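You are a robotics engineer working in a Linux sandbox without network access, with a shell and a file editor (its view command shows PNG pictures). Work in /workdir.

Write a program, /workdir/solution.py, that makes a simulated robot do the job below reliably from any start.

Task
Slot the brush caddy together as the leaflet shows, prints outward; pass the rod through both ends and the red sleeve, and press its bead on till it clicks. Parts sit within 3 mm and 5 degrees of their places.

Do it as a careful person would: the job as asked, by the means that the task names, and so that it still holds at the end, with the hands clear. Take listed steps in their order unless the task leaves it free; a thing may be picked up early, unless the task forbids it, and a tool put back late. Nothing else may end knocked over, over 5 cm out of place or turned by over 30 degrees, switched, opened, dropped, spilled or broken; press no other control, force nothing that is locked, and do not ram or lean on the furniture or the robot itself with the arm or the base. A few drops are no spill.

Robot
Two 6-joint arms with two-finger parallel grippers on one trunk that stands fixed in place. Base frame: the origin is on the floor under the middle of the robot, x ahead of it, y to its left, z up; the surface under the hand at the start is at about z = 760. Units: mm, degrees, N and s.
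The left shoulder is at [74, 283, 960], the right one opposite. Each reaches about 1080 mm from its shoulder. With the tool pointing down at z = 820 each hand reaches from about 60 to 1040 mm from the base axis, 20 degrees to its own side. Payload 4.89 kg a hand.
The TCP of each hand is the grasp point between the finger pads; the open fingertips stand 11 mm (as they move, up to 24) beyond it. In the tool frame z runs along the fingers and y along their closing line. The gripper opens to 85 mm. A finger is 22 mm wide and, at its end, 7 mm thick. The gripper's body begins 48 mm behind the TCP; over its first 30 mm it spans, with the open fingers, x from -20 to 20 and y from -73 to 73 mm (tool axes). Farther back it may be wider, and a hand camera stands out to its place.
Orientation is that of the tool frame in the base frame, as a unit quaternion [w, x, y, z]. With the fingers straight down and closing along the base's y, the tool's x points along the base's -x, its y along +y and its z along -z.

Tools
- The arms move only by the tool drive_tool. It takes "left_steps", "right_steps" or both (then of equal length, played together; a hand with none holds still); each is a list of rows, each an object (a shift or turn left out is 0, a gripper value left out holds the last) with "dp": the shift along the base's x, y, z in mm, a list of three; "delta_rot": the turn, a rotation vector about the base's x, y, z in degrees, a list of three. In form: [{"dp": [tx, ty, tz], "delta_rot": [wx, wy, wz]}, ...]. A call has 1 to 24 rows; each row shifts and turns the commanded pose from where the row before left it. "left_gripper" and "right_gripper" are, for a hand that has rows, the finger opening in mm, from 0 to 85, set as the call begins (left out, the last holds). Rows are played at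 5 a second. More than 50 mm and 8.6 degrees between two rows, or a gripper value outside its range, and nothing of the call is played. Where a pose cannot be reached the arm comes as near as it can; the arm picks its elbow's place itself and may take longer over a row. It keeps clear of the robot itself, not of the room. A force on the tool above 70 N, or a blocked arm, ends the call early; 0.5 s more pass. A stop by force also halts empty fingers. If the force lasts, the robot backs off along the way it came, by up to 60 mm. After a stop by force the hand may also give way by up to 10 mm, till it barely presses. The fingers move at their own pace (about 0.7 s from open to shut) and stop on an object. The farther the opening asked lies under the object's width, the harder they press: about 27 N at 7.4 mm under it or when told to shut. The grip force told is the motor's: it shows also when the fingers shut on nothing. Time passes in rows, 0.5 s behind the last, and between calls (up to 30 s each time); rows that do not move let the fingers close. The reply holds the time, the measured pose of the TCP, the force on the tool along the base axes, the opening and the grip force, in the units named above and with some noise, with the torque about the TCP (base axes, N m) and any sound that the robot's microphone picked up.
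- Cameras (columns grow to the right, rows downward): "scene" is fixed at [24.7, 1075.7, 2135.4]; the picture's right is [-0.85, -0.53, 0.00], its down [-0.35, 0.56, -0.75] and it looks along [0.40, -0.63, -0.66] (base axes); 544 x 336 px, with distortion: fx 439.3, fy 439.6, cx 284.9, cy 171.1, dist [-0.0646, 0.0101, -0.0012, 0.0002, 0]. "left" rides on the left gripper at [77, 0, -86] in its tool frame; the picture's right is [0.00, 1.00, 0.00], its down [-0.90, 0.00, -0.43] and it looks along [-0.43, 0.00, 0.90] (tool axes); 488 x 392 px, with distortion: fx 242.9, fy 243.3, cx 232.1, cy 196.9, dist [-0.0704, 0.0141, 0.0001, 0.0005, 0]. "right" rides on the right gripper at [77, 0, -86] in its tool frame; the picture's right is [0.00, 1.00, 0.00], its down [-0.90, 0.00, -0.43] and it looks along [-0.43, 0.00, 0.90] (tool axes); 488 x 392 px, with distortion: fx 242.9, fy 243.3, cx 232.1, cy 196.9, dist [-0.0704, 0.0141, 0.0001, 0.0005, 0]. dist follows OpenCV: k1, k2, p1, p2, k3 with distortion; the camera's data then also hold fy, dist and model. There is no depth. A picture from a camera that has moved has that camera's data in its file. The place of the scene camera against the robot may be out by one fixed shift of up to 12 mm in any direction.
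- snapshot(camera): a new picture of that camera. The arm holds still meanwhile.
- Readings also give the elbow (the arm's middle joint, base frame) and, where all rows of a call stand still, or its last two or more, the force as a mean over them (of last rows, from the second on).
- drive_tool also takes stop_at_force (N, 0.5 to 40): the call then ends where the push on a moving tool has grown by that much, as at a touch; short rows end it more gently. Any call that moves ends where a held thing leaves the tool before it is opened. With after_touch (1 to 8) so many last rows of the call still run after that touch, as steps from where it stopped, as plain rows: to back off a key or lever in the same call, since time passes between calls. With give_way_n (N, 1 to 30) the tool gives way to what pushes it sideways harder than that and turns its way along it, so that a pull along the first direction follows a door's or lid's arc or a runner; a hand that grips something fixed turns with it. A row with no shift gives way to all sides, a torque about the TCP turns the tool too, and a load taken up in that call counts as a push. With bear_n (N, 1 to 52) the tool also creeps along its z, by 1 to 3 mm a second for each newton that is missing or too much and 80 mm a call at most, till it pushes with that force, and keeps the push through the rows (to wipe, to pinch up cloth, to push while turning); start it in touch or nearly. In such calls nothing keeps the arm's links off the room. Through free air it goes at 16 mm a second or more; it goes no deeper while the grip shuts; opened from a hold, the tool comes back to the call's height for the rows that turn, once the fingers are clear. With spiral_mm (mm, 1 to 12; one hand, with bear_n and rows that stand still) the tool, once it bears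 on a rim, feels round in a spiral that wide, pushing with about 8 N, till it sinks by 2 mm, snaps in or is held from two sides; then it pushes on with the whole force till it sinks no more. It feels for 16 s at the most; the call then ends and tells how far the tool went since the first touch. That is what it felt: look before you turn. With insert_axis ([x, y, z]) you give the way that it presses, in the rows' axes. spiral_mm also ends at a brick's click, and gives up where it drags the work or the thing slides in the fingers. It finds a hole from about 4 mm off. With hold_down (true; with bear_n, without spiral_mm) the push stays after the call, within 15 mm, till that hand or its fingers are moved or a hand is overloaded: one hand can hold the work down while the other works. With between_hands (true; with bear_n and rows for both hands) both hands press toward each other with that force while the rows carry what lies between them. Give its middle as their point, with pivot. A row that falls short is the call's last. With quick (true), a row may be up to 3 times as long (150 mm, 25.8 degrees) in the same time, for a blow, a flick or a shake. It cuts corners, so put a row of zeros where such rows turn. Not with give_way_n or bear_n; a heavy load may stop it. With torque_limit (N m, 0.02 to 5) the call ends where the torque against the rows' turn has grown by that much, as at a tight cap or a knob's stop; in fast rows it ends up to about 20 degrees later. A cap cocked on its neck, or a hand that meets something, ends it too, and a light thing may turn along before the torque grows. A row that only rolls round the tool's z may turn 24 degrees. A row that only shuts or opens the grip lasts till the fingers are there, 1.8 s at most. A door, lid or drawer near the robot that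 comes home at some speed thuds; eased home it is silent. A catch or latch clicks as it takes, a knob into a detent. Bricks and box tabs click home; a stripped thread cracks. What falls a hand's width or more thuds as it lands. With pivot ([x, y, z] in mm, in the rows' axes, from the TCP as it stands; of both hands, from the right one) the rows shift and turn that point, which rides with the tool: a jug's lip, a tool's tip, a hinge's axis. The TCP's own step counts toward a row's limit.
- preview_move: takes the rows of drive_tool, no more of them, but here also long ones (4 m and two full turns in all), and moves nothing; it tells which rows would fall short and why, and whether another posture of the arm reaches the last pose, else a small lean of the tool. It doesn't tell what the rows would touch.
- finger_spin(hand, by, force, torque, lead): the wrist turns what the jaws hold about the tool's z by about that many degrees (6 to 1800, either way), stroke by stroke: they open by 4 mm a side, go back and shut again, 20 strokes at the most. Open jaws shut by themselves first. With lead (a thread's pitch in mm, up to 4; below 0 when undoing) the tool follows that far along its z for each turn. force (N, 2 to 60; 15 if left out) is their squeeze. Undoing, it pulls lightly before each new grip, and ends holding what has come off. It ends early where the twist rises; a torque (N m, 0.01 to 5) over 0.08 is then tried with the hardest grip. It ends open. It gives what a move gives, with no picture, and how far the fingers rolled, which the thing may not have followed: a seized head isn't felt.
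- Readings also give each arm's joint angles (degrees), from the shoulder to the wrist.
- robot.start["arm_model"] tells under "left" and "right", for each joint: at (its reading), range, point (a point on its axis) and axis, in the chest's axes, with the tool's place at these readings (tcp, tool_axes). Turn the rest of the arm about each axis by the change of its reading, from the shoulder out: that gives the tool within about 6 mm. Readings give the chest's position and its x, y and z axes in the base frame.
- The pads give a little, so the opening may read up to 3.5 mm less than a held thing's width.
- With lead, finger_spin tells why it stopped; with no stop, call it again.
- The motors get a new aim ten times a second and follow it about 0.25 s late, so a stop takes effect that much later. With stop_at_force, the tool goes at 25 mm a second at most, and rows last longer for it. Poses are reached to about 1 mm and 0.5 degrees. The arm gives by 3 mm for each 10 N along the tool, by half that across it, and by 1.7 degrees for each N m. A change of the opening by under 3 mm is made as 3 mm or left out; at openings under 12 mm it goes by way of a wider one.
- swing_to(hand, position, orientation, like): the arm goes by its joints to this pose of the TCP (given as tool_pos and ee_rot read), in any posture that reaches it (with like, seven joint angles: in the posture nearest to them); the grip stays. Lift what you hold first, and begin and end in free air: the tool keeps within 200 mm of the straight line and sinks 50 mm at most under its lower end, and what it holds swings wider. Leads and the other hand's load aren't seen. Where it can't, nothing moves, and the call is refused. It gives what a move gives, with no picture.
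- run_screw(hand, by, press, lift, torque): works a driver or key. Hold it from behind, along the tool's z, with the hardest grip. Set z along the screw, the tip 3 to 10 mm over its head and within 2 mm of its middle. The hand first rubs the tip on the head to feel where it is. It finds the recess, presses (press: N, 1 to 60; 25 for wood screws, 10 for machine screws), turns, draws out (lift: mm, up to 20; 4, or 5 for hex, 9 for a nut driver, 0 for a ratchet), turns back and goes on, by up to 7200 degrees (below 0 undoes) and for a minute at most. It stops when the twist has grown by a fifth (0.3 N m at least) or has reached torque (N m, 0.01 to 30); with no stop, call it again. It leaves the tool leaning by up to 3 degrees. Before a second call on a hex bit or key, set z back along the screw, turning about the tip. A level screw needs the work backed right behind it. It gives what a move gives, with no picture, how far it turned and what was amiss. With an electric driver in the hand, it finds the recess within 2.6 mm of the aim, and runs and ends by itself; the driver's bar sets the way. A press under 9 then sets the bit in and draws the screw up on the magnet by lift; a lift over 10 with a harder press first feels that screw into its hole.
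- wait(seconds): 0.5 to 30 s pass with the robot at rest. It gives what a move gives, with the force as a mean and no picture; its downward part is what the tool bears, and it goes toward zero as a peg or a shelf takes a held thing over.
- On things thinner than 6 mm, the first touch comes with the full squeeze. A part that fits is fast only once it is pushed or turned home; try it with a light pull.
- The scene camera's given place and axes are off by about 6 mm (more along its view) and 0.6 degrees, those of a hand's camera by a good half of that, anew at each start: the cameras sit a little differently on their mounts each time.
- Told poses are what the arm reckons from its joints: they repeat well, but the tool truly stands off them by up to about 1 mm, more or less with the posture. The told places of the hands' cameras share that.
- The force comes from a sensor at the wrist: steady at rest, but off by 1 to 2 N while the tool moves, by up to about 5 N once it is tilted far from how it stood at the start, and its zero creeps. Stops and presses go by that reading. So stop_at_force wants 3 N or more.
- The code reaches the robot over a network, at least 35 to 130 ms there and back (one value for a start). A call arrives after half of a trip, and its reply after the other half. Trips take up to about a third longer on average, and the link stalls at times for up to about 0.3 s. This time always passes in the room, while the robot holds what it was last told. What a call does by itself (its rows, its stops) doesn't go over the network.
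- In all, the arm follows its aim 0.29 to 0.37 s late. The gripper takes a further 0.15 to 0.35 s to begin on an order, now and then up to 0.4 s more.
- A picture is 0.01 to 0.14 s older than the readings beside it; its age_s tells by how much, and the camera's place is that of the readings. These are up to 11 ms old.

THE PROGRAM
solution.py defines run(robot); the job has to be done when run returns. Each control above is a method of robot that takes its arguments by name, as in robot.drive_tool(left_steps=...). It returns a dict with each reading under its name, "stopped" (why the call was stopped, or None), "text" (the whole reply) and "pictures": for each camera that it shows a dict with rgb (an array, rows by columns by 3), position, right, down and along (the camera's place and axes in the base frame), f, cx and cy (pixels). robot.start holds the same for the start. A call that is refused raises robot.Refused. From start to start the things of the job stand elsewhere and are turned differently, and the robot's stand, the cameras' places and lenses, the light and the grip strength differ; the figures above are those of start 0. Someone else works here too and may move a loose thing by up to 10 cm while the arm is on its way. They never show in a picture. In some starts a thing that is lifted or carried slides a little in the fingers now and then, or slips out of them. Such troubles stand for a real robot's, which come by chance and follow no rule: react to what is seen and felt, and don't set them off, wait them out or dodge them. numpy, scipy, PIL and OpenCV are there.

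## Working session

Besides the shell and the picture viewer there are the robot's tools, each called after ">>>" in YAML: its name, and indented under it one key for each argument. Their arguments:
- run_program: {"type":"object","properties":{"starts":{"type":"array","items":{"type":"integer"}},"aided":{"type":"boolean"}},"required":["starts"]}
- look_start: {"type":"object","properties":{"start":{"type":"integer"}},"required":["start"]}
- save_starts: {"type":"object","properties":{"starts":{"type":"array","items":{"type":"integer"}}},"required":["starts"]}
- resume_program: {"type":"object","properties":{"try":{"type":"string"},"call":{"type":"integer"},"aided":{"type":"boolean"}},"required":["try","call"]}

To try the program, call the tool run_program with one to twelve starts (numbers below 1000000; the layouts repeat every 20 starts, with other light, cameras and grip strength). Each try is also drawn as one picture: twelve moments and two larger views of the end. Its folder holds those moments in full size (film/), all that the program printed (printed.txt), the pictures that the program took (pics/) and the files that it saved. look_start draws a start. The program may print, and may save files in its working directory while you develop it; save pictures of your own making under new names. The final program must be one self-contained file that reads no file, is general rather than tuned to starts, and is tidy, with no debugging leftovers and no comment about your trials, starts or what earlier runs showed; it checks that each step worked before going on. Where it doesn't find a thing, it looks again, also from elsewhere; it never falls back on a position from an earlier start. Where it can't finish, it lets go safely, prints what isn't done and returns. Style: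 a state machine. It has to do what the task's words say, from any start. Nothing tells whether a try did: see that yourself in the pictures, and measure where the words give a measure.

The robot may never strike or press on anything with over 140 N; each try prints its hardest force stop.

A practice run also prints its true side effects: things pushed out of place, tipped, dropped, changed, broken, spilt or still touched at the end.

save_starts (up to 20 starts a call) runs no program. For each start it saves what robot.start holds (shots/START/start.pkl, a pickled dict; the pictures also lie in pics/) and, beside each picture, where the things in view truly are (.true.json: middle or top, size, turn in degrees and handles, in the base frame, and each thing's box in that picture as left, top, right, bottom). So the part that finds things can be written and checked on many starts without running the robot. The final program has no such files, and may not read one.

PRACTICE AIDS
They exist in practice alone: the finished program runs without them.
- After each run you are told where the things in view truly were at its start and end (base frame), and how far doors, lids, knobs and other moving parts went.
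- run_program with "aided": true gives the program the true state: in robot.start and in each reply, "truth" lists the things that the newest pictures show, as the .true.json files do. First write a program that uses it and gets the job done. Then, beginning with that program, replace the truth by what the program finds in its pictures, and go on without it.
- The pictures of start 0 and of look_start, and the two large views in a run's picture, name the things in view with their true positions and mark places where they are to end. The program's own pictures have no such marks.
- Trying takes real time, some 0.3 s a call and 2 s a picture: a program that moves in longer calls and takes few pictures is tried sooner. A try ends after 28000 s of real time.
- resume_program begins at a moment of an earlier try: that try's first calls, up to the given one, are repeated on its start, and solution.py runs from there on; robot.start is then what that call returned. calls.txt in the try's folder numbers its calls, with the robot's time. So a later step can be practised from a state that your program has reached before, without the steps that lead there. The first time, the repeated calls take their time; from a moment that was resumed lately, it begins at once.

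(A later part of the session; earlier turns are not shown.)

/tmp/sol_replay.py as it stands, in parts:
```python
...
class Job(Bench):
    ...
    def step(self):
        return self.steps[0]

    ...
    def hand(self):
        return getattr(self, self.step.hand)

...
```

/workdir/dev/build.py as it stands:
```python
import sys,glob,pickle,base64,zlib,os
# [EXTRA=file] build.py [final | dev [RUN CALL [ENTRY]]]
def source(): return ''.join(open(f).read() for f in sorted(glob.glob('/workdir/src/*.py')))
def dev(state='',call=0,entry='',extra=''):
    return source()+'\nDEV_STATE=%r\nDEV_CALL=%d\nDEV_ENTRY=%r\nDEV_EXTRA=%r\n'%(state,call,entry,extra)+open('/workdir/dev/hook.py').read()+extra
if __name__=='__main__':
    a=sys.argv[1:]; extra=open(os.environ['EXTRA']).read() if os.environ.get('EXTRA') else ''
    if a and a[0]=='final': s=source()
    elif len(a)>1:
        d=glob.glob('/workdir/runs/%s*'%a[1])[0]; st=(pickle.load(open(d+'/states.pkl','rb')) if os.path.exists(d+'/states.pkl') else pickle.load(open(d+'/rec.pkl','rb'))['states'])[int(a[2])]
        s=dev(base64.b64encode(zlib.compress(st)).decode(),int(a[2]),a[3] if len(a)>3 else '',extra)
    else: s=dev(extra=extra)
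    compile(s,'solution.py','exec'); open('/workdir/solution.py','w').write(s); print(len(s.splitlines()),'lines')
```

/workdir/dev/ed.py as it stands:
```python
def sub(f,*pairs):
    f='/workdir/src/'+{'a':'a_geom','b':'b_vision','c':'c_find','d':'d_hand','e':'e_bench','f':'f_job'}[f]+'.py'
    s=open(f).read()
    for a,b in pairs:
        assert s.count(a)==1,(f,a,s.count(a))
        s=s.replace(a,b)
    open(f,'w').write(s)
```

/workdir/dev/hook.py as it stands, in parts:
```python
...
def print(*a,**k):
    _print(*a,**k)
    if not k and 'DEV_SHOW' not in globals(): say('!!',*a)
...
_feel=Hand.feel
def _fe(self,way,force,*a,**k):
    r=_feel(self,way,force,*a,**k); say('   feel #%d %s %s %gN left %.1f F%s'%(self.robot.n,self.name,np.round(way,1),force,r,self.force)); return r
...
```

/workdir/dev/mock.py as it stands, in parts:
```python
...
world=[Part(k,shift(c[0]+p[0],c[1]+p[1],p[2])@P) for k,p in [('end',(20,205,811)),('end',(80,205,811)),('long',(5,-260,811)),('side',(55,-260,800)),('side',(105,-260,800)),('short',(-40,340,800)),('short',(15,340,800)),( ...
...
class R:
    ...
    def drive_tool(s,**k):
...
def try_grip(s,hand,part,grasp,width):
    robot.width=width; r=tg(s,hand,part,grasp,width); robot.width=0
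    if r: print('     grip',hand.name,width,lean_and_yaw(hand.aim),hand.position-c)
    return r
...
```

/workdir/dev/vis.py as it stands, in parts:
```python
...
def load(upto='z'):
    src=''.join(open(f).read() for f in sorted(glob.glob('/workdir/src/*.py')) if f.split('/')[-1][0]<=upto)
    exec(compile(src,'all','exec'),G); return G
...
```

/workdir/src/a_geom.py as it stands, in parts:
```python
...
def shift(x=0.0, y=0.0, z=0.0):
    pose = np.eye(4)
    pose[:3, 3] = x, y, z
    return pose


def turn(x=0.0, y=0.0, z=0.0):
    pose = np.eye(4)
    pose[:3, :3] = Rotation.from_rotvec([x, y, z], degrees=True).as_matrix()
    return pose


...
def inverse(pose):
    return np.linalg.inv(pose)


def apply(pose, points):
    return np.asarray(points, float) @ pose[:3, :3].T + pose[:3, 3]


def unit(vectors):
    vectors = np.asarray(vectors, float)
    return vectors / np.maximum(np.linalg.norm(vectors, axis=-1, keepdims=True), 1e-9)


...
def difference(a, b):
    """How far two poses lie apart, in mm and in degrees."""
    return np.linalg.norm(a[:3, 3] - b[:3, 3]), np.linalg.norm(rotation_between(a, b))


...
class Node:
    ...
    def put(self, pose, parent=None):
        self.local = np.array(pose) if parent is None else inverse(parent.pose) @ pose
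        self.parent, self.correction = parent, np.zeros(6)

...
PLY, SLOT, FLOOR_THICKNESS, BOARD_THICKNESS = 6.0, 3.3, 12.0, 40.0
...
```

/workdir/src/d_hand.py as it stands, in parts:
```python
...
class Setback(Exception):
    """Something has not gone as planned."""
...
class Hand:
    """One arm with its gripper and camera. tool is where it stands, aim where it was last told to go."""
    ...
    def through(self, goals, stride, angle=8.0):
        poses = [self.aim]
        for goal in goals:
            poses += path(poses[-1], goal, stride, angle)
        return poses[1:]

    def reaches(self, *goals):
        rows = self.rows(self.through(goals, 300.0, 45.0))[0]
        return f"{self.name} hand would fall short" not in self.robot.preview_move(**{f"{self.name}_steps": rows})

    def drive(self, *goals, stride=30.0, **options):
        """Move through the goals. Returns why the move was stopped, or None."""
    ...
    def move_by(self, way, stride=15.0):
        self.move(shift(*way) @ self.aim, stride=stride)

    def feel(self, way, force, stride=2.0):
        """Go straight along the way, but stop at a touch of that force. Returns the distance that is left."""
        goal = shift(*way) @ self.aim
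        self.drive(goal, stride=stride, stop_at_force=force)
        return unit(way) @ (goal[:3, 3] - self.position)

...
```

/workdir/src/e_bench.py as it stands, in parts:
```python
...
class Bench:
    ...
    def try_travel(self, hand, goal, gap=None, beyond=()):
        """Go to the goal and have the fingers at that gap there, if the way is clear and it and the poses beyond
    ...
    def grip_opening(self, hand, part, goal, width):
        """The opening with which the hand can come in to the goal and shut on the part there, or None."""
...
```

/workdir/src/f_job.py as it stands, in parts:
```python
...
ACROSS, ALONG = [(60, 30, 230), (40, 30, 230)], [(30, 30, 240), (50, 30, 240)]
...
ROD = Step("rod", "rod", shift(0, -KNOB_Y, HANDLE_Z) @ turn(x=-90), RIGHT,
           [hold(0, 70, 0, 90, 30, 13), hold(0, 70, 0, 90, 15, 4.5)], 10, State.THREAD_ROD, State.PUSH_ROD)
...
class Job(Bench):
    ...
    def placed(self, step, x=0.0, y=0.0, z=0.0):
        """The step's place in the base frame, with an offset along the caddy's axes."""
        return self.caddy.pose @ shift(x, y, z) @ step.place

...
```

View /workdir/start0/pics/000_scene.png

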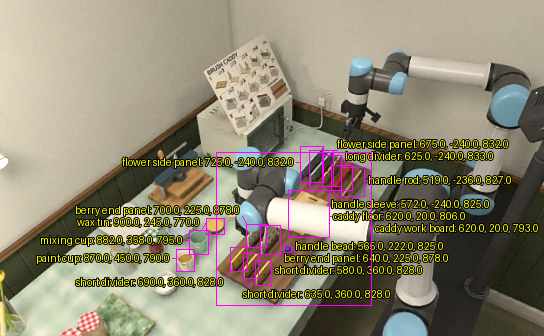

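```bash
cd /workdir; for s in 0 17; do echo == $s; sed -n '/\[hold_sleeve\]/,$p' runs/016_start$s/log.txt | cut -c1-190; done
```

```text
== 0
[hold_sleeve] sleeve #350 t=578 cpu=100
   feel #353 left [-0.  -0.  -8.7] 10N left -0.1 F[-0.1  0.5  0.6]
   L #357 sleeve d[0.1 0.6 0.2] r[ 4.   0.3 -0. ] 0.81  (M68 0.49/379 0.83/242 | M69 0.75/347 0.91/248)
   feel #359 left [ -0.  -0. -36.] 4N left 0.5 F[0.2 0.2 0.6]
   L #361 sleeve d[ 0.  -0.7  0. ] r[ 0.5 -0.1 -0. ] 0.84  (M70 0.70/122 0.93/228 | M71 0.72/123 0.92/230)
[pick] rod #362 t=597 cpu=104
   L #366 rod d[-0.5  1.2  0.5] r[-0.1 -0.   0. ] 0.82  (M72 0.83/494 | M73 0.83/494)
   feel #368 right [  0.  -0. -50.] 6N left -0.1 F[1.4 0.4 0.1]
[thread_rod] rod #371 t=611 cpu=105
   L #375 rod d[ 0.1  0.6 -0.4] r[ 0.4  0.4 -0. ] 0.79  (M74 0.80/328 0.00/0 | M75 0.79/328 0.00/0)
   L #378 rod d[-0.   0.1  0.1] r[ 0.  0. -0.] 0.78  (M76 0.78/328 0.00/0 | M77 0.79/331 0.00/0)
   L #381 rod d[ 0.  0. -0.] r[0. 0. 0.] 0.79  (M78 0.79/329 0.00/0 | M79 0.80/328 0.00/0)
   L #384 rod d[ 0. -0. -0.] r[-0. -0.  0.] 0.77  (M80 0.78/329 0.00/0 | M81 0.78/329 0.00/0)
   L #385 sleeve d[-0.1  0.9  0. ] r[-0.1  0.1  0. ] 0.88  (M82 0.00/0 0.91/108 | M83 0.00/0 0.90/109)
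   feel #387 right [ 0.2 30.   0. ] 4N left 0.2 F[ 0.7 -0.3  0. ]
   feel #388 right [ 0.4 70.   0. ] 6N left -0.1 F[ 0.8 -0.1 -0.5]
[push_rod] rod #390 t=636 cpu=109
   L #395 rod d[ 0.1  0.6 -0.4] r[ 2.1 -1.  -0. ] 0.93  (M84 0.08/22 0.93/281 | M85 0.81/11 0.95/272)
   L #395 sleeve d[ 0.2 -0.1  0. ] r[ 0.9 -0.1  0. ] 0.86  (M86 0.86/117 0.88/146 | M87 0.85/116 0.88/147)
   feel #399 right [ -0.  -0. -45.] 10N left -0.2 F[-0.4  0.1 -0.3]
   feel #401 right [ 0.5 98.8  0. ] 4N left 0.2 F[-0.1 -1.7 -0.4]
[check_rod] rod #404 t=666 cpu=111
   L #412 rod d[-1.8  0.2 -3.2] r[ 0.4 -0.9 -0. ] 0.82  (M88 0.63/46 0.76/83 | M89 0.66/44 0.93/90)
   L #412 sleeve d[ 1.1  0.9 -1. ] r[-0.1  0.2  0. ] 0.94  (M90 0.91/310 0.96/286 | M91 0.93/297 0.96/285)
[pick] bead #412 t=679 cpu=114
   L #418 bead d[-0.2 -0.3  0.6] r[ 0.2  0.  -0. ] 0.81  (M92 0.82/113 | M93 0.83/110)
   feel #420 left [  0.  -0. -50.] 6N left -0.1 F[0.1 0.1 0.5]
[offer_bead] bead #423 t=698 cpu=115
   L #429 bead d[-0.6 -0.8  0.5] r[-1.7  0.2 -0. ] 0.87  (M94 0.89/82 0.86/37 | M95 0.91/85 0.87/37)
   M96 #429 rod d[-0.2 -0.1  0.2] r[-0.   0.1  0. ] 0.58/35 0.89/78 | floor 0.83/889
   L #432 bead d[ 0.1 -0.1  0.1] r[ 0.9 -0.  -0. ] 0.84  (M97 0.86/85 0.91/24 | M98 0.87/82 0.89/26)
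   M99 #432 rod d[ 0.  -0.2 -0.2] r[ 0.1 -0.1  0. ] 0.39/16 0.86/78 | floor 0.81/897
   feel #438 right [ -0.  -0. -45.] 10N left -0.2 F[-0.2  0.2 -0.3]
   feel #439 right [ 0.   9.3 -0. ] 4N left -0.1 F[ 0.1 -0.4 -0.1]
[press_bead] bead #439 t=722 cpu=119
   feel #440 left [ -0. -12.   0.] 3N left 7.2 F[ 1.2  1.  -0.4]
!! Setback in PRESS_BEAD (bead): it does not go onto the tip
[offer_bead] bead #441 t=725 cpu=119
   feel #444 left [ -0.  -0. -30.] 10N left -0.1 F[ 0.2 -0.1  0.5]
   L #449 bead d[-0.   0.1 -0.2] r[ 0.2 -0.1  0. ] 0.86  (M100 0.87/82 0.88/40 | M101 0.90/85 0.88/40)
   M102 #449 rod d[ 0.   0.3 -0.3] r[ 0. -0. -0.] 0.62/40 0.82/71 | floor 0.83/893
   L #452 bead d[0.1 0.1 0.1] r[ 2.1 -0.1  0. ] 0.84  (M103 0.86/82 0.84/24 | M104 0.88/82 0.85/29)
   M105 #452 rod d[ 0.   0.  -0.1] r[ 0. -0.  0.] 0.32/27 0.85/71 | floor 0.85/899
   feel #458 right [ -0.  -0. -45.] 10N left -0.1 F[-0.2  0.  -0.2]
   feel #459 right [ 0.  7. -0.] 4N left 0.7 F[ 0.3 -0.4 -0.2]
[press_bead] bead #459 t=752 cpu=125
   feel #460 left [ -0. -12.   0.] 3N left 0.2 F[0.3 0.8 0. ]
   #472 heard: snap
[centre_handle] bead #474 t=769 cpu=125
   feel #475 left [ 0.   1.5 -0. ] 4N left 0.3 F[ 0.4 -0.5 -0.4]
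[inspect] bead #477 t=773 cpu=125
   M106 #491 end d[-0.4  0.5 -0.3] r[-0.2 -0.1  0.2] 0.74/396 0.93/214 0.67/146 0.85/470
      end d[ 0.5  0.5 -1.1] r[-1.1  0.1 -0.4] 0.86/451 0.87/241 0.71/450 0.85/133
      side d[ 0.1  0.1 -0.3] r[ 0.3 -0.2 -0.1] 0.79/74 0.94/93 0.91/143 0.93/143
      side d[-0.2  0.4  0.2] r[ 0.2 -0.  -0. ] 0.85/682 0.86/295 0.81/329 0.94/330
      short d[ 0.4 -0.   0. ] r[-0.5 -0.2 -0.2] 0.89/96 0.88/60 0.82/10 0.96/31
      short d[ 0.2 -0.2 -0. ] r[-0.4  0.2 -0.1] 0.89/90 0.94/62 0.91/66 0.96/65
      short d[ 0.6 -0.1  0. ] r[-0.2  0.1 -0.2] 0.84/86 0.93/59 0.87/33 0.97/9
      sleeve d[-0.3 -0.4  1.8] r[-0.1  0.1  0. ] 0.88/324 0.91/232 0.79/154 0.91/153
      rod d[0.4 1.7 0.8] r[-0.2  0.  -0. ] 0.85/28 0.91/43 0.00/0 0.95/89
      bead d[-0.2 -0.2  0.5] r[0.4 0.1 0. ] 0.75/63 0.00/0 0.89/88 0.00/0
      long d[-0.5 -0.3  1.1] r[-1.6  0.4  0.3] 0.86/275 0.64/67 0.63/109 0.83/108 | floor 0.88/1914
[leave] bead #491 t=794 cpu=126
!! The caddy is together.
!! END #495 t=802 cpu=127
== 17
[hold_sleeve] sleeve #343 t=542 cpu=78
   feel #346 left [-0.  -0.  -9.3] 10N left -0.3 F[ 0.9  0.2 -0.1]
   L #350 sleeve d[-0.6 -0.6 -0.4] r[-0.2 -0.3 -0. ] 0.81  (M68 0.75/373 0.91/260 | M69 0.75/371 0.90/261)
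   feel #352 left [ -0.  -0. -36.] 4N left 0.3 F[ 0.5  0.1 -0.4]
   L #354 sleeve d[-0.1 -0.2 -0.1] r[ 0.1  0.  -0. ] 0.90  (M70 0.85/141 0.91/248 | M71 0.86/143 0.94/234)
[pick] rod #355 t=560 cpu=81
   L #359 rod d[-0.4  1.4  0.7] r[-0.2 -0.1  0. ] 0.87  (M72 0.88/518 | M73 0.88/517)
   feel #361 right [  0.  -0. -50.] 6N left 0.0 F[ 0.9 -0.6 -0.4]
[thread_rod] rod #364 t=574 cpu=82
   L #368 rod d[ 0.5 -0.6  0.1] r[ 0.2 -0.  -0. ] 0.75  (M74 0.76/322 0.00/0 | M75 0.76/322 0.00/0)
   L #371 rod d[-0.  -0.1 -0.1] r[-0. -0. -0.] 0.77  (M76 0.76/322 0.00/0 | M77 0.78/321 0.00/0)
   L #372 sleeve d[-0.   0.4  0. ] r[ 0.   0.1 -0. ] 0.89  (M78 0.90/23 0.92/141 | M79 0.89/23 0.92/141)
   feel #374 right [-0.1 30.   0. ] 4N left -0.0 F[ 0.6 -0.8 -0.8]
   feel #375 right [-0.2 70.   0. ] 6N left 0.5 F[ 0.6 -0.5 -0.5]
[push_rod] rod #377 t=594 cpu=85
   L #382 rod d[-0.1  0.  -0.3] r[ 0.6  0.4 -0. ] 0.89  (M80 0.00/0 0.90/285 | M81 0.00/0 0.90/284)
   L #382 sleeve d[-0.  -0.1  0. ] r[ 0.2  0.  -0. ] 0.84  (M82 0.92/147 0.78/148 | M83 0.92/144 0.79/148)
   feel #386 right [ -0.  -0. -45.] 10N left 0.0 F[0.1 0.1 0.4]
   feel #388 right [-0.2 99.1  0.1] 4N left 0.1 F[ 0.4 -0.4 -0.2]
[check_rod] rod #391 t=623 cpu=87
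   L #399 rod d[-0.   0.3 -1.7] r[ 0.2 -0.3  0. ] 0.87  (M84 0.84/54 0.91/91 | M85 0.86/53 0.93/88)
   L #399 sleeve d[ 1.1  0.8 -0.5] r[-0.2  0.3  0. ] 0.95  (M86 0.97/286 0.94/287 | M87 0.97/286 0.95/286)
[pick] bead #399 t=635 cpu=90
   L #405 bead d[ 0.5 -0.5  0.7] r[0.1 0.2 0. ] 0.89  (M88 0.92/108 | M89 0.92/106)
   feel #407 left [ -0.  -0. -50.] 6N left 0.1 F[ 0.1 -0.4 -0.5]
[offer_bead] bead #410 t=654 cpu=91
   L #416 bead d[ 0.3 -0.5 -1. ] r[-1.7 -0.1  0. ] 0.90  (M90 0.96/81 0.89/45 | M91 0.91/80 0.88/30)
   M92 #416 rod d[ 0.  0. -0.] r[ 0.  -0.1 -0. ] 0.74/47 0.83/77 | floor 0.86/884
   L #419 bead d[0.  0.1 0.2] r[-1.1  0.  -0. ] 0.91  (M93 0.96/80 0.91/28 | M94 0.96/83 0.90/28)
   M95 #419 rod d[ 0.1 -0.  -0. ] r[ 0.  0. -0.] 0.46/27 0.91/77 | floor 0.85/892
   feel #425 right [ -0.  -0. -45.] 10N left 0.1 F[0.  0.2 0.1]
   feel #426 right [-0.  8.  0.] 4N left -0.0 F[ 0.2 -0.3 -0.3]
[press_bead] bead #426 t=676 cpu=95
   feel #427 left [  0. -12.  -0.] 3N left 0.6 F[-0.2  0.2 -0.4]
   #437 heard: snap
[centre_handle] bead #439 t=690 cpu=95
   feel #440 left [-0.   0.6  0. ] 4N left -0.1 F[ 0.1  0.  -0.1]
[inspect] bead #442 t=694 cpu=95
   M96 #456 end d[-0.1  0.6 -0.1] r[-0.3 -0.   0.3] 0.85/409 0.92/218 0.73/133 0.84/465
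      end d[-0.   0.4  0.7] r[ 0.4  0.  -0.4] 0.87/364 0.87/244 0.77/443 0.83/128
      side d[-0.2  0.   0.2] r[ 0.2 -0.1 -0.1] 0.95/73 0.95/93 0.94/143 0.91/145
      side d[-0.3  0.3  0.1] r[ 0.2 -0.1  0. ] 0.90/714 0.90/296 0.89/327 0.93/328
      short d[-0.1  0.1 -0.2] r[ 0.  -0.1 -0.2] 0.95/97 0.86/60 0.93/10 0.94/33
      short d[ 0.7 -0.1 -0.1] r[ 0.  -0.1 -0. ] 0.95/92 0.93/62 0.95/65 0.95/65
      short d[ 0.4 -0.1 -0.1] r[-0.2 -0.4  0. ] 0.92/86 0.90/55 0.94/33 0.98/9
      sleeve d[-0.5 -0.2  1.4] r[-0.2  0.1  0. ] 0.93/271 0.94/229 0.88/152 0.96/152
      rod d[1.2 1.1 0.7] r[-0.1  0.2 -0. ] 0.93/32 0.88/44 0.00/0 0.95/89
      bead d[-0.3  0.8  0.4] r[ 0.6 -0.1 -0. ] 0.73/63 0.00/0 0.91/90 0.00/0
      long d[0.6 0.  0.3] r[-0.5 -0.3 -0.2] 0.90/269 0.77/45 0.76/106 0.85/112 | floor 0.89/1860
[leave] bead #456 t=714 cpu=97
!! The caddy is together.
!! END #460 t=722 cpu=97
```

```bash
cd /workdir; cat dev/calls.py; python dev/calls.py 016_start0 372 388 | cut -c1-260; python dev/calls.py 016_start0 438 441 t | cut -c1-700
```

```text
import sys,glob,pickle,numpy as np
np.set_printoptions(precision=1,suppress=True,linewidth=200)
R=pickle.load(open(glob.glob('/workdir/runs/%s*'%sys.argv[1])[0]+'/rec.pkl','rb'));a,b=int(sys.argv[2]),int(sys.argv[3])
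for i,(n,kw,r) in enumerate(R['log']):
    i+=R['call']
    if not a<=i<=b or n=='start': continue
    if isinstance(r,str): print(i,n,'REFUSED',r);continue
    if n in('snapshot','preview_move'):
        if len(sys.argv)>4: print(i,n,kw.get('camera',''),r['text'][:300] if n!='snapshot' else '')
        continue
    for h in('left','right'):
        if h+'_steps' in kw or n=='wait':
            st=kw.get(h+'_steps',[])
            print(i,h[0],len(st),np.sum([s['dp'] for s in st],0),{k:v for k,v in kw.items() if 'steps' not in k},'t',r['time'],r[h+'_tool_pos'],'F',r[h+'_wrist_force'],'gap',r[h+'_finger_gap'],r[h+'_finger_force'],(r['stopped'] or '')[:60])
    if len(sys.argv)>4 and sys.argv[4]=='t': print(r['text'])
373 r 7 [100.8  30.7  72.8] {} t 613.3 [619.1, -232.7, 949.5] F [0.8, 0.4, -0.8] gap 9.5 27.0 
376 r 3 [ 0.1 25.   0.9] {} t 615.6 [619.6, -207.9, 950.1] F [0.8, 0.0, -0.3] gap 9.5 26.7 
379 r 1 [-0.2  0.   0.1] {} t 617.6 [619.6, -207.8, 950.2] F [0.9, -0.2, -0.6] gap 9.5 26.9 
382 r 1 [-0.1  0.1  0.1] {} t 619.6 [619.6, -207.9, 950.2] F [1.0, -0.1, -0.5] gap 9.5 27.2 
385 r 1 [-0.1  0.   0. ] {} t 621.6 [618.7, -207.8, 951.2] F [1.1, 0.0, -0.3] gap 9.5 26.5 
386 l 1 [0.4 0.  1.5] {} t 623.4 [619.5, 54.4, 950.3] F [-0.2, 0.7, -0.2] gap 22.1 26.7 
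387 r 21 [ 0.2 30.   0. ] {'stop_at_force': 4} t 628.3 [618.6, -178.0, 951.2] F [0.7, -0.3, 0.0] gap 9.5 26.4 
388 r 18 [ 0.4 70.   0. ] {'stop_at_force': 6} t 632.7 [619.4, -107.7, 951.0] F [0.8, -0.1, -0.5] gap 9.5 26.5 
438 r 9 [  0.   0. -45.] {'stop_at_force': 10} t 719.9 [618.4, -110.4, 947.3] F [-0.2, 0.2, -0.3] gap 0.0 20.8 
time: 719.9
left_tool_pos: [614.5, 137.3, 961.2]
left_ee_rot: [0.004, 0.705, 0.709, -0.002]
left_wrist_force: [0.6, -0.1, -0.2]
left_moment: [0.02, 0.08, 0.0]
left_finger_gap: 22.1
left_finger_force: 26.7
left_joint angles: [14.4, 20.2, 0.0, 93.2, 113.7, 89.6, -75.3]
left_elbow: [201.1, 377.2, 1359.1]
right_tool_pos: [618.4, -110.4, 947.3]
right_ee_rot: [0.002, -0.706, 0.708, -0.001]
right_wrist_force: [-0.2, 0.2, -0.3]
right_moment: [-0.03, -0.03, 0.03]
right_finger_gap: 0.0
right_finger_force: 20.8
right_joint angles: [16.9, 23.0, 0.0, 91.5, 114.8, 90.0, -72.9]
right_elbow: [216.9, -365.2, 1350.8]
right joints allow a turn about the tool's z of: [240.0, -100.0]
chest position: [0.1, -0.0, 960.1]
chest axes: [[1.0, 0.0, 0.0], [0.0, 1.0, 0.0], [0.0, 0.0, 1.0]]
439 r 4 [0.  9.3 0. ] {'stop_at_force': 4} t 721.5 [618.4, -100.9, 947.2] F [0.1, -0.4, -0.1] gap 0.0 19.9 
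time: 721.5
left_tool_pos: [614.5, 137.4, 961.2]
left_ee_rot: [0.004, 0.705, 0.709, -0.002]
left_wrist_force: [0.8, 0.0, -0.5]
left_moment: [0.0, 0.1, 0.0]
left_finger_gap: 22.1
left_finger_force: 26.5
left_joint angles: [14.4, 20.2, 0.0, 93.2, 113.7, 89.6, -75.3]
left_elbow: [201.1, 377.2, 1359.1]
right_tool_pos: [618.4, -100.9, 947.2]
right_ee_rot: [0.003, -0.706, 0.708, -0.002]
right_wrist_force: [0.1, -0.4, -0.1]
right_moment: [-0.01, 0.01, 0.0]
right_finger_gap: 0.0
right_finger_force: 19.9
right_joint angles: [17.7, 23.6, 0.0, 90.7, 114.6, 90.0, -72.1]
right_elbow: [220.0, -362.1, 1350.0]
right joints allow a turn about the tool's z of: [240.0, -100.0]
chest position: [0.1, -0.0, 960.1]
chest axes: [[1.0, 0.0, 0.0], [0.0, 1.0, 0.0], [0.0, 0.0, 1.0]]
440 l 13 [  0. -12.   0.] {'stop_at_force': 3} t 723.7 [614.1, 132.5, 961.4] F [1.2, 1.0, -0.4] gap 22.1 26.5 stopped in row 8 (left hand): the force on the tool changed 
time: 723.7
left_tool_pos: [614.1, 132.5, 961.4]
left_ee_rot: [0.003, 0.705, 0.709, -0.002]
left_wrist_force: [1.2, 1.0, -0.4]
left_moment: [-0.06, 0.14, 0.0]
left_finger_gap: 22.1
left_finger_force: 26.5
left_joint angles: [14.9, 20.4, 0.0, 92.9, 113.6, 89.6, -74.9]
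left_elbow: [201.9, 375.0, 1358.0]
right_tool_pos: [618.4, -101.8, 947.3]
right_ee_rot: [0.003, -0.706, 0.708, -0.002]
right_wrist_force: [0.1, -0.6, -0.4]
right_moment: [-0.03, 0.01, 0.0]
right_finger_gap: 0.0
right_finger_force: 16.8
right_joint angles: [17.6, 23.5, 0.0, 90.7, 114.6, 90.0, -72.2]
right_elbow: [220.0, -362.1, 1350.0]
left joints allow a turn about the tool's z of: [100.0, -250.0]
chest position: [0.1, -0.0, 960.1]
chest axes: [[1.0, 0.0, 0.0], [0.0, 1.0, 0.0], [0.0, 0.0, 1.0]]
stopped in row 8 (left hand): the force on the tool changed by as much as was asked; the commanded pose now lies on the row's line, as far along as the tool got
441 l 1 [0.  4.8 0. ] {} t 724.7 [614.6, 137.6, 961.0] F [0.6, -0.3, 0.0] gap 22.1 26.8 
time: 724.7
left_tool_pos: [614.6, 137.6, 961.0]
left_ee_rot: [0.004, 0.705, 0.709, -0.002]
left_wrist_force: [0.6, -0.3, 0.0]
left_moment: [0.04, 0.06, 0.01]
left_finger_gap: 22.1
left_finger_force: 26.8
left_joint angles: [14.4, 20.2, 0.0, 93.3, 113.7, 89.6, -75.4]
left_elbow: [200.0, 377.0, 1359.0]
right_tool_pos: [618.4, -101.7, 947.3]
right_ee_rot: [0.003, -0.706, 0.708, -0.002]
right_wrist_force: [0.2, -0.1, -0.4]
right_moment: [-0.03, 0.03, -0.01]
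right_finger_gap: 0.0
right_finger_force: 16.9
right_joint angles: [17.6, 23.5, 0.0, 90.7, 114.6, 90.0, -72.2]
right_elbow: [220.0, -362.1, 1350.0]
left joints allow a turn about the tool's z of: [100.0, -250.0]
chest position: [0.1, -0.0, 960.1]
chest axes: [[1.0, 0.0, 0.0], [0.0, 1.0, 0.0], [0.0, 0.0, 1.0]]
```

```bash
cd /workdir; cat dev/replay.py dev/vis.py dev/pics.py
```

```text
import sys,glob,pickle,numpy as np,base64,zlib
sys.path.insert(0,'/workdir/dev'); import build,vis
# replay.py RUN [from=CALL] [show=k,k] [stop=k] [crop=..] [sc=..]
o=dict(a.split('=') for a in sys.argv[2:]); run=glob.glob('/workdir/runs/%s*'%sys.argv[1])[0]
R=pickle.load(open(run+'/rec.pkl','rb')); log=R['log']; state,call,entry=R['state'],R['call'],R['entry']
if 'from' in o:
    n=int(o['from']); log=[log[0]]+log[1+n-call:]; call=n; entry=''; state=base64.b64encode(zlib.compress(R['states'][n])).decode()
class Done(BaseException): pass
class Robot:
    class Refused(Exception): pass
    start=log[0][2]; i=0
    def __getattr__(s,name):
        def f(**kw):
            s.i+=1
            if s.i>=len(log) or log[s.i][0]!=name: print('replay diverges at',s.i+call,name); raise Done
            if isinstance(log[s.i][2],str): raise s.Refused(log[s.i][2])
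            return log[s.i][2]
        return f
G=vis.G; G['__name__']='sol'; ims=[]; show=[int(k) for k in o.get('show','').split(',') if k]
def DEV_SHOW(k,views,found,job):
    if k in show:
        for v in views: ims.append(vis.overlay(v,found,sc=float(o.get('sc',2)),crop=int(o.get('crop',0)),gain=float(o.get('gain',1.2))))
    G['last']=(views,found,job)
    if k>=int(o.get('stop',max(show) if show else 1e9)): raise Done
G['DEV_SHOW']=DEV_SHOW
open('/tmp/sol_replay.py','w').write(build.dev(state,call,entry,R.get('extra','')))
exec(compile(build.dev(state,call,entry,R.get('extra','')),'/tmp/sol_replay.py','exec'),G)
if 'pre' in o: exec(open(o['pre']).read(),G)
try: G['run'](Robot())
except Done: pass
if ims: vis.sheet(ims,int(o.get('cols',2)))
if 'post' in o: exec(open(o['post']).read(),G)
if 'save' in o: pickle.dump(G['_states'],open(run+'/states.pkl','wb'))
import sys,pickle,numpy as np,cv2,glob
G={}
def load(upto='z'):
    src=''.join(open(f).read() for f in sorted(glob.glob('/workdir/src/*.py')) if f.split('/')[-1][0]<=upto)
    exec(compile(src,'all','exec'),G); return G
def overlay(view,found,sc=3,crop=None,gain=1.0):
    im=cv2.resize(np.clip(view.rgb*gain,0,255).astype(np.uint8),None,fx=sc,fy=sc,interpolation=cv2.INTER_CUBIC)
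    allp=[]
    for c in found:
        if c.view is not view: continue
        px=view.project(G['apply'](c.body.pose,c.points))[0]; m,t,_,_=c.residuals(1.5); allp.append(px)
        for p,tt,w in zip(px,t,c.weights):
            col=(0,255,0) if tt>.5 else (255,0,255)
            if w<.3: col=(0,160,255)
            cv2.circle(im,tuple(np.round(((p+.5)*sc-.5)).astype(int)),1 if sc>=3 else 0,col,-1)
    if crop and allp:
        a=np.vstack(allp);lo=np.maximum(a.min(0)-crop,0)*sc;hi=(a.max(0)+crop)*sc
        im=im[int(lo[1]):int(hi[1]),int(lo[0]):int(hi[0])]
    return np.ascontiguousarray(im[::-1,::-1])
def sheet(ims,cols,path='/tmp/a.png'):
    rows=[]
    for i in range(0,len(ims),cols):
        r=ims[i:i+cols];h=max(x.shape[0] for x in r)
        rows.append(np.hstack([np.pad(x,((0,h-x.shape[0]+3),(0,3),(0,0))) for x in r]))
    w=max(r.shape[1] for r in rows)
    cv2.imwrite(path,np.vstack([np.pad(r,((0,0),(0,w-r.shape[1]),(0,0))) for r in rows])[...,::-1])
def rectv(v,T,ur,vr,sc,outl=(),gain=1.2):
    U,W=np.meshgrid(np.arange(ur[0],ur[1],1/sc),np.arange(vr[1],vr[0],-1/sc))
    im=np.clip(v.sample(v.project(G['apply'](T,np.stack([U,W,0*U],-1)))[0],interpolation=cv2.INTER_CUBIC)*gain,0,255).astype(np.uint8)
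    for o in outl:
        o=np.array(o,float)
        for a,b in zip(o,np.roll(o,-1,0)):
            for t in np.linspace(0,1,max(2,int(np.linalg.norm(b-a)*.7))):
                p=a+(b-a)*t;cv2.circle(im,(int(round((p[0]-ur[0])*sc)),int(round((vr[1]-p[1])*sc))),1,(0,255,0),-1)
    return im
def face(v,b,sc=5,gain=1.2,ur=None,vr=None):
    e=G['apply'](G['inverse'](b.pose),v.pose[:3,3]);s=b.shape
    return rectv(v,b.pose@G['shift'](0,0,np.sign(e[2])*s.half),ur or (s.low[0]-6,s.high[0]+6),vr or (s.low[1]-6,s.high[1]+6),sc,s.outlines,gain)
import sys,glob,pickle,numpy as np,cv2
sys.path.insert(0,'/workdir/dev'); from vis import sheet
# pics.py RUN first last [scale cols]
R=pickle.load(open(glob.glob('/workdir/runs/%s*'%sys.argv[1])[0]+'/rec.pkl','rb'));a,b=int(sys.argv[2]),int(sys.argv[3]);sc=float(sys.argv[4]) if len(sys.argv)>4 else 1;ims=[]
for i,(n,kw,r) in enumerate(R['log']):
    if n=='snapshot' and a<=i+R['call']<=b:
        im=cv2.resize(np.ascontiguousarray(r['pictures'][kw['camera']]['rgb'][::-1,::-1]),None,fx=sc,fy=sc,interpolation=cv2.INTER_CUBIC);cv2.putText(im,'%d %s'%(i+R['call'],kw['camera']),(4,14),0,.5,(255,255,0));ims.append(im)
sheet(ims,int(sys.argv[5]) if len(sys.argv)>5 else 4)
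```

```bash
cd /workdir; cat dev/ed.py; PYTHONPATH=dev python - <<'E'
from ed import sub
sub('d',('''    def feel(self, way, force, stride=2.0):
        """Go straight along the way, but stop at a touch of that force. Returns the distance that is left."""
        goal = shift(*way) @ self.aim
        self.drive(goal, stride=stride, stop_at_force=force)
        return unit(way) @ (goal[:3, 3] - self.position)
''','''    def feel(self, way, *forces, stride=2.0):
        """Go straight along the way, but stop at a touch of the first force; from a touch go on with the next one.
        Returns the distance that is left."""
        goal = shift(*way) @ self.aim
        for force in forces:
            if not self.drive(goal, stride=stride, stop_at_force=force):
                break
        return unit(way) @ (goal[:3, 3] - self.position)
'''))
sub('f',('''        for force in (4, 6, 8):
            way = self.along @ (apply(self.placed(ROD), behind) - hand.position)
            if hand.feel(way * self.along, force, stride=2.5) < 1.2:
                rod.put(self.placed(ROD), self.caddy)
                return
        hand.move_by(-15 * self.along)
        raise Setback("the rod does not go home")
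''','''        way = self.along @ (apply(self.placed(ROD), behind) - hand.position)
        if hand.feel(way * self.along, 4, 5, 6, stride=2.5) > 1.8:
            hand.move_by(-15 * self.along)
            raise Setback("the rod does not go home")
        rod.put(self.placed(ROD), self.caddy)
'''),
('if hand.feel(-12 * along, 3, stride=1.0) > 4:','if hand.feel(-12 * along, 3, 4, stride=1.0) > 4:'),
('''            if away < 1.2:
                break
        self.align''','''            if away < 2:
                break
        self.align'''),
('ACROSS, ALONG = [(60, 30, 230), (40, 30, 230)]','ACROSS, ALONG = [(60, 30, 230), (40, 30, 230), (90, 30, 230), (110, 30, 230)]'),
)
sub('f',('ACROSS, ALONG = [(60, 30, 230), (40, 30, 230), (90, 30, 230), (110, 30, 230)], [(30, 30, 240), (50, 30, 240)]',
'ACROSS = [(60, 30, 230), (40, 30, 230), (90, 30, 230), (110, 30, 230)]\nALONG = [(30, 30, 240), (50, 30, 240)]'))
E
sed -i 's/^def _fe(self,way,force,\*a,\*\*k):/def _fe(self,way,force,*a,**k):/' dev/hook.py
OMP_NUM_THREADS=1 python dev/mock.py 520 -30 2>&1 | tail -80
```

```text
def sub(f,*pairs):
    f='/workdir/src/'+{'a':'a_geom','b':'b_vision','c':'c_find','d':'d_hand','e':'e_bench','f':'f_job'}[f]+'.py'
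    s=open(f).read()
    for a,b in pairs:
        assert s.count(a)==1,(f,a,s.count(a))
        s=s.replace(a,b)
    open(f,'w').write(s)
calibrate      left end             calls 16 cpu 0.6
search         left end             calls 36 cpu 0.7
     grip left 6.0 [ 0. -0.  0. 90.] [ 20. 205. 131.]
pick           left end             calls 44 cpu 0.3
     no view right (60, 30, 230) 12
line_up_plate  left end             calls 49 cpu 0.4
insert_plate   left end             calls 52 cpu 0.0
check_plate    left end             calls 53 cpu 0.1
     grip left 6.0 [ -0.   0.   0. -90.] [ 80. 205. 131.]
pick           right end            calls 61 cpu 0.3
     no view right (60, 30, 230) 12
line_up_plate  right end            calls 67 cpu 1.9
insert_plate   right end            calls 70 cpu 0.0
check_plate    right end            calls 71 cpu 0.1
     grip right 6.0 [-5.  0.  0. 90.] [   5. -258.   56.]
pick           long divider         calls 79 cpu 0.3
line_up_plate  long divider         calls 86 cpu 1.7
insert_plate   long divider         calls 89 cpu 0.0
check_plate    long divider         calls 90 cpu 0.0
     grip right 6.0 [-0.  0.  0. 90.] [  55. -260.   48.]
pick           near side            calls 98 cpu 1.1
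line_up_plate  near side            calls 103 cpu 2.0
insert_plate   near side            calls 107 cpu 0.0
check_plate    near side            calls 108 cpu 0.0
     grip right 6.0 [ -0.  -0.   0. -90.] [ 105. -260.   48.]
pick           far side             calls 117 cpu 1.6
line_up_plate  far side             calls 123 cpu 2.4
insert_plate   far side             calls 127 cpu 0.0
check_plate    far side             calls 128 cpu 0.0
     grip left 6.0 [-38.  -0.   0. -90.] [-40. 369.  51.]
pick           left short divider   calls 136 cpu 0.8
     no view right (60, 30, 230) -11
     no view right (40, 30, 230) -22
     no view right (90, 30, 230) 14
line_up_plate  left short divider   calls 142 cpu 2.0
insert_plate   left short divider   calls 146 cpu 0.0
     no view right (60, 30, 230) -14
     no view right (40, 30, 230) -22
     no view right (90, 30, 230) 10
check_plate    left short divider   calls 147 cpu 0.1
     grip left 6.0 [  0.   0.  -0. -90.] [ 15. 362.  46.]
pick           middle short divider calls 155 cpu 1.3
line_up_plate  middle short divider calls 160 cpu 2.1
insert_plate   middle short divider calls 164 cpu 0.0
     no view right (60, 30, 230) 18
     no view right (40, 30, 230) -9
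     no view right (90, 30, 230) 7
     no view right (110, 30, 230) 15
check_plate    middle short divider calls 165 cpu 0.1
     grip left 6.0 [-38.  -0.   0. -90.] [ 70. 369.  51.]
pick           right short divider  calls 173 cpu 1.4
     no view right (60, 30, 230) -11
     no view right (40, 30, 230) -22
     no view right (90, 30, 230) 14
line_up_plate  right short divider  calls 178 cpu 2.5
insert_plate   right short divider  calls 182 cpu 0.0
     no view right (60, 30, 230) -14
     no view right (40, 30, 230) -22
     no view right (90, 30, 230) 10
check_plate    right short divider  calls 183 cpu 0.1
     grip left 22 [-25.   0.   0. -90.] [ -48. -225.   23.]
pick           sleeve               calls 192 cpu 1.3
hold_sleeve    sleeve               calls 198 cpu 1.7
     grip right 10 [30.  0. -0. 90.] [-101. -284.   24.]
pick           rod                  calls 205 cpu 0.2
thread_rod     rod                  calls 212 cpu 0.1
push_rod       rod                  calls 222 cpu 0.5
check_rod      rod                  calls 226 cpu 0.4
     grip left 22 [ -0.   0.   0. -90.] [-55. 205.  34.]
pick           bead                 calls 234 cpu 0.3
     no view right (10, 45, 200) 14
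     no view right (20, 35, 220) 15
offer_bead     bead                 calls 242 cpu 0.8
press_bead     bead                 calls 249 cpu 0.0
centre_handle  bead                 calls 252 cpu 0.0
     no view right (10, 40, 250) 0
     no view right (10, 40, 300) 16
inspect        bead                 calls 258 cpu 0.8
leave          bead                 calls 260 cpu 0.2
The caddy is together.
```

```bash
cd /workdir; cat > /tmp/flat.py <<'E'
def flat(i,x,y,yaw,face=0,z=803):
    p=world[i]; p.put(shift(c[0]+x,c[1]+y,z)@turn(z=yaw)@turn(y=face)@shift(*-p.shape.middle))
E
(OMP_NUM_THREADS=1 python dev/mock.py 520 -30 "exec(open('/tmp/flat.py').read())" "VERB=0" "flat(0,-60,130,20,0,803);flat(2,0,-150,70,180);flat(3,-10,-350,100,0);flat(5,60,130,30,0)" 2>&1 | grep -v "no view" | tail -50) & 
(OMP_NUM_THREADS=1 python dev/mock.py 620 20 "exec(open('/tmp/flat.py').read())" "VERB=0" "flat(1,-170,-30,0,180,763);flat(4,-180,230,10,0,763);flat(6,-100,-150,45,0);flat(7,100,20,90,0)" 2>&1 | grep -v "no view" | tail -50 > /tmp/m2.txt); wait; echo; cat /tmp/m2.txt
```

```text
     grip left 68 [ -0.   0.   0. -70.] [-67. 150.   5.]
Setback in HAND_OVER (left end): the hands cannot meet
Setback in HAND_OVER (left end): the hands cannot meet
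Setback in HAND_OVER (left end): the hands cannot meet
Setback in HAND_OVER (left end): the hands cannot meet
Setback in HAND_OVER (left end): the hands cannot meet
Setback in HAND_OVER (left end): the hands cannot meet
Not done: left end, right end, long divider, near side, far side, left short divider, middle short divider, right short divider, sleeve, rod, bead

Setback in PICK (left end): there is no way to take the end
Not found: end
Not done: left end, right end, long divider, near side, far side, left short divider, middle short divider, right short divider, sleeve, rod, bead
```

```bash
cd /workdir; PYTHONPATH=dev python - <<'E'
from ed import sub
sub('f',('''            if (self.grip_opening(taker, plate, plate.pose @ grasp, PLY) and taker.reaches(meeting @ taking)
                    and self.try_travel(giver, meeting) and self.try_grip(taker, plate, grasp, PLY)):
''','''            if (taker.reaches(meeting @ taking) and self.try_travel(giver, meeting)
                    and self.try_grip(taker, plate, grasp, PLY)):
'''))
E
(OMP_NUM_THREADS=1 python dev/mock.py 520 -30 "exec(open('/tmp/flat.py').read())" "VERB=0" "flat(0,-60,130,20,0,803);flat(2,0,-150,70,180);flat(3,-10,-350,100,0);flat(5,60,130,30,0)" 2>&1 | grep -v "no view" | tail -50) & 
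(OMP_NUM_THREADS=1 python dev/mock.py 620 20 "exec(open('/tmp/flat.py').read())" "VERB=0" "flat(1,-200,-30,0,180,763);flat(4,-190,230,80,0,763);flat(6,-100,-150,45,0);flat(7,100,20,90,0)" 2>&1 | grep -v "no view" | tail -50 > /tmp/m2.txt); wait; echo; cat /tmp/m2.txt
```

```text
     grip left 68 [ -0.   0.   0. -70.] [-67. 150.   5.]
     grip right 6.0 [45.  0. -0.  0.] [-40.  -0. 300.]
     grip left 6.0 [  0.  -0.   0. -90.] [ 80. 205. 131.]
Setback in PICK (long divider): there is no way to take the long
Not found: long
Not done: long divider, near side, far side, left short divider, middle short divider, right short divider, sleeve, rod, bead

     grip left 68 [ -0.   0.   0. -90.] [-200.   -9.  -35.]
     grip right 6.0 [  45.   -0.    0. -180.] [-40.   0. 300.]
     grip left 6.0 [ -0.   0.   0. -90.] [ 20. 205. 131.]
     grip right 6.0 [-5. -0.  0. 90.] [   5. -258.   56.]
     grip right 64 [ 0.  0. -0. 80.] [-200.  176.  -34.]
     grip left 6.0 [-45.  -0.   0.  -0.] [-40.  -0. 300.]
     grip right 6.0 [  0.   0.  -0. -90.] [  55. -260.   48.]
     grip left 56 [ 0.  0. -0. 45.] [ -83. -133.    8.]
     grip right 6.0 [  45.   -0.    0. -180.] [-40.   0. 300.]
Setback in PICK (middle short divider): there is no way to take the short
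Not found: short
Not done: middle short divider, right short divider, sleeve, rod, bead
```

```bash
cd /workdir; cat > dev/x_drop.py <<'E'

# ---- forced drops
DROP_P=0.35
_drive0=Hand.drive; _take0=Hand.take; _D=dict(rng=None,seen=set())
def _take(self,part):
    handed=self.partner.load is part
    _take0(self,part); self.drop=None
    if _D['rng'] is None: _D['rng']=np.random.default_rng(int(self.robot.start['pictures']['left']['rgb'].sum())+self.robot.n)
    rng=_D['rng']; key=(part.kind,_D['job'].step.name)
    if not handed and key not in _D['seen']:
        _D['seen'].add(key)
        if rng.random()<DROP_P: self.drop=[int(rng.random()>0.25),rng.uniform(0.2,1.0)]
def _drive(self,*goals,stride=30.0,**options):
    if self.load and getattr(self,'drop',None) and not options and difference(self.aim,goals[-1])[0]>30:
        if self.drop[0]==0:
            poses=self.through(goals,10.0); k=max(1,int(len(poses)*self.drop[1])); self.drop=None
            _drive0(self,*poses[:k][::-1][::2][::-1],stride=stride)
            print('DROP',self.load.kind,apply(inverse(_D['job'].caddy.pose),self.load.middle).round(0),'#%d'%self.robot.n)
            self.robot.drive_tool(**{self.name+'_steps':[{}]*2,self.name+'_gripper':min(85,self.gap+14)})
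            _drive0(self,self.aim,**{self.name+'_gripper':0}); _drive0(self,self.aim); _drive0(self,self.aim)
            return _drive0(self,*goals,stride=stride)
        self.drop[0]-=1
    return _drive0(self,*goals,stride=stride,**options)
Hand.take=_take; Hand.drive=_drive
_work0=Job.work
def _work(self,*a):
    _D['job']=self; return _work0(self,*a)
Job.work=_work
E
EXTRA=dev/x_drop.py python dev/build.py dev
```

```text
1862 lines
```

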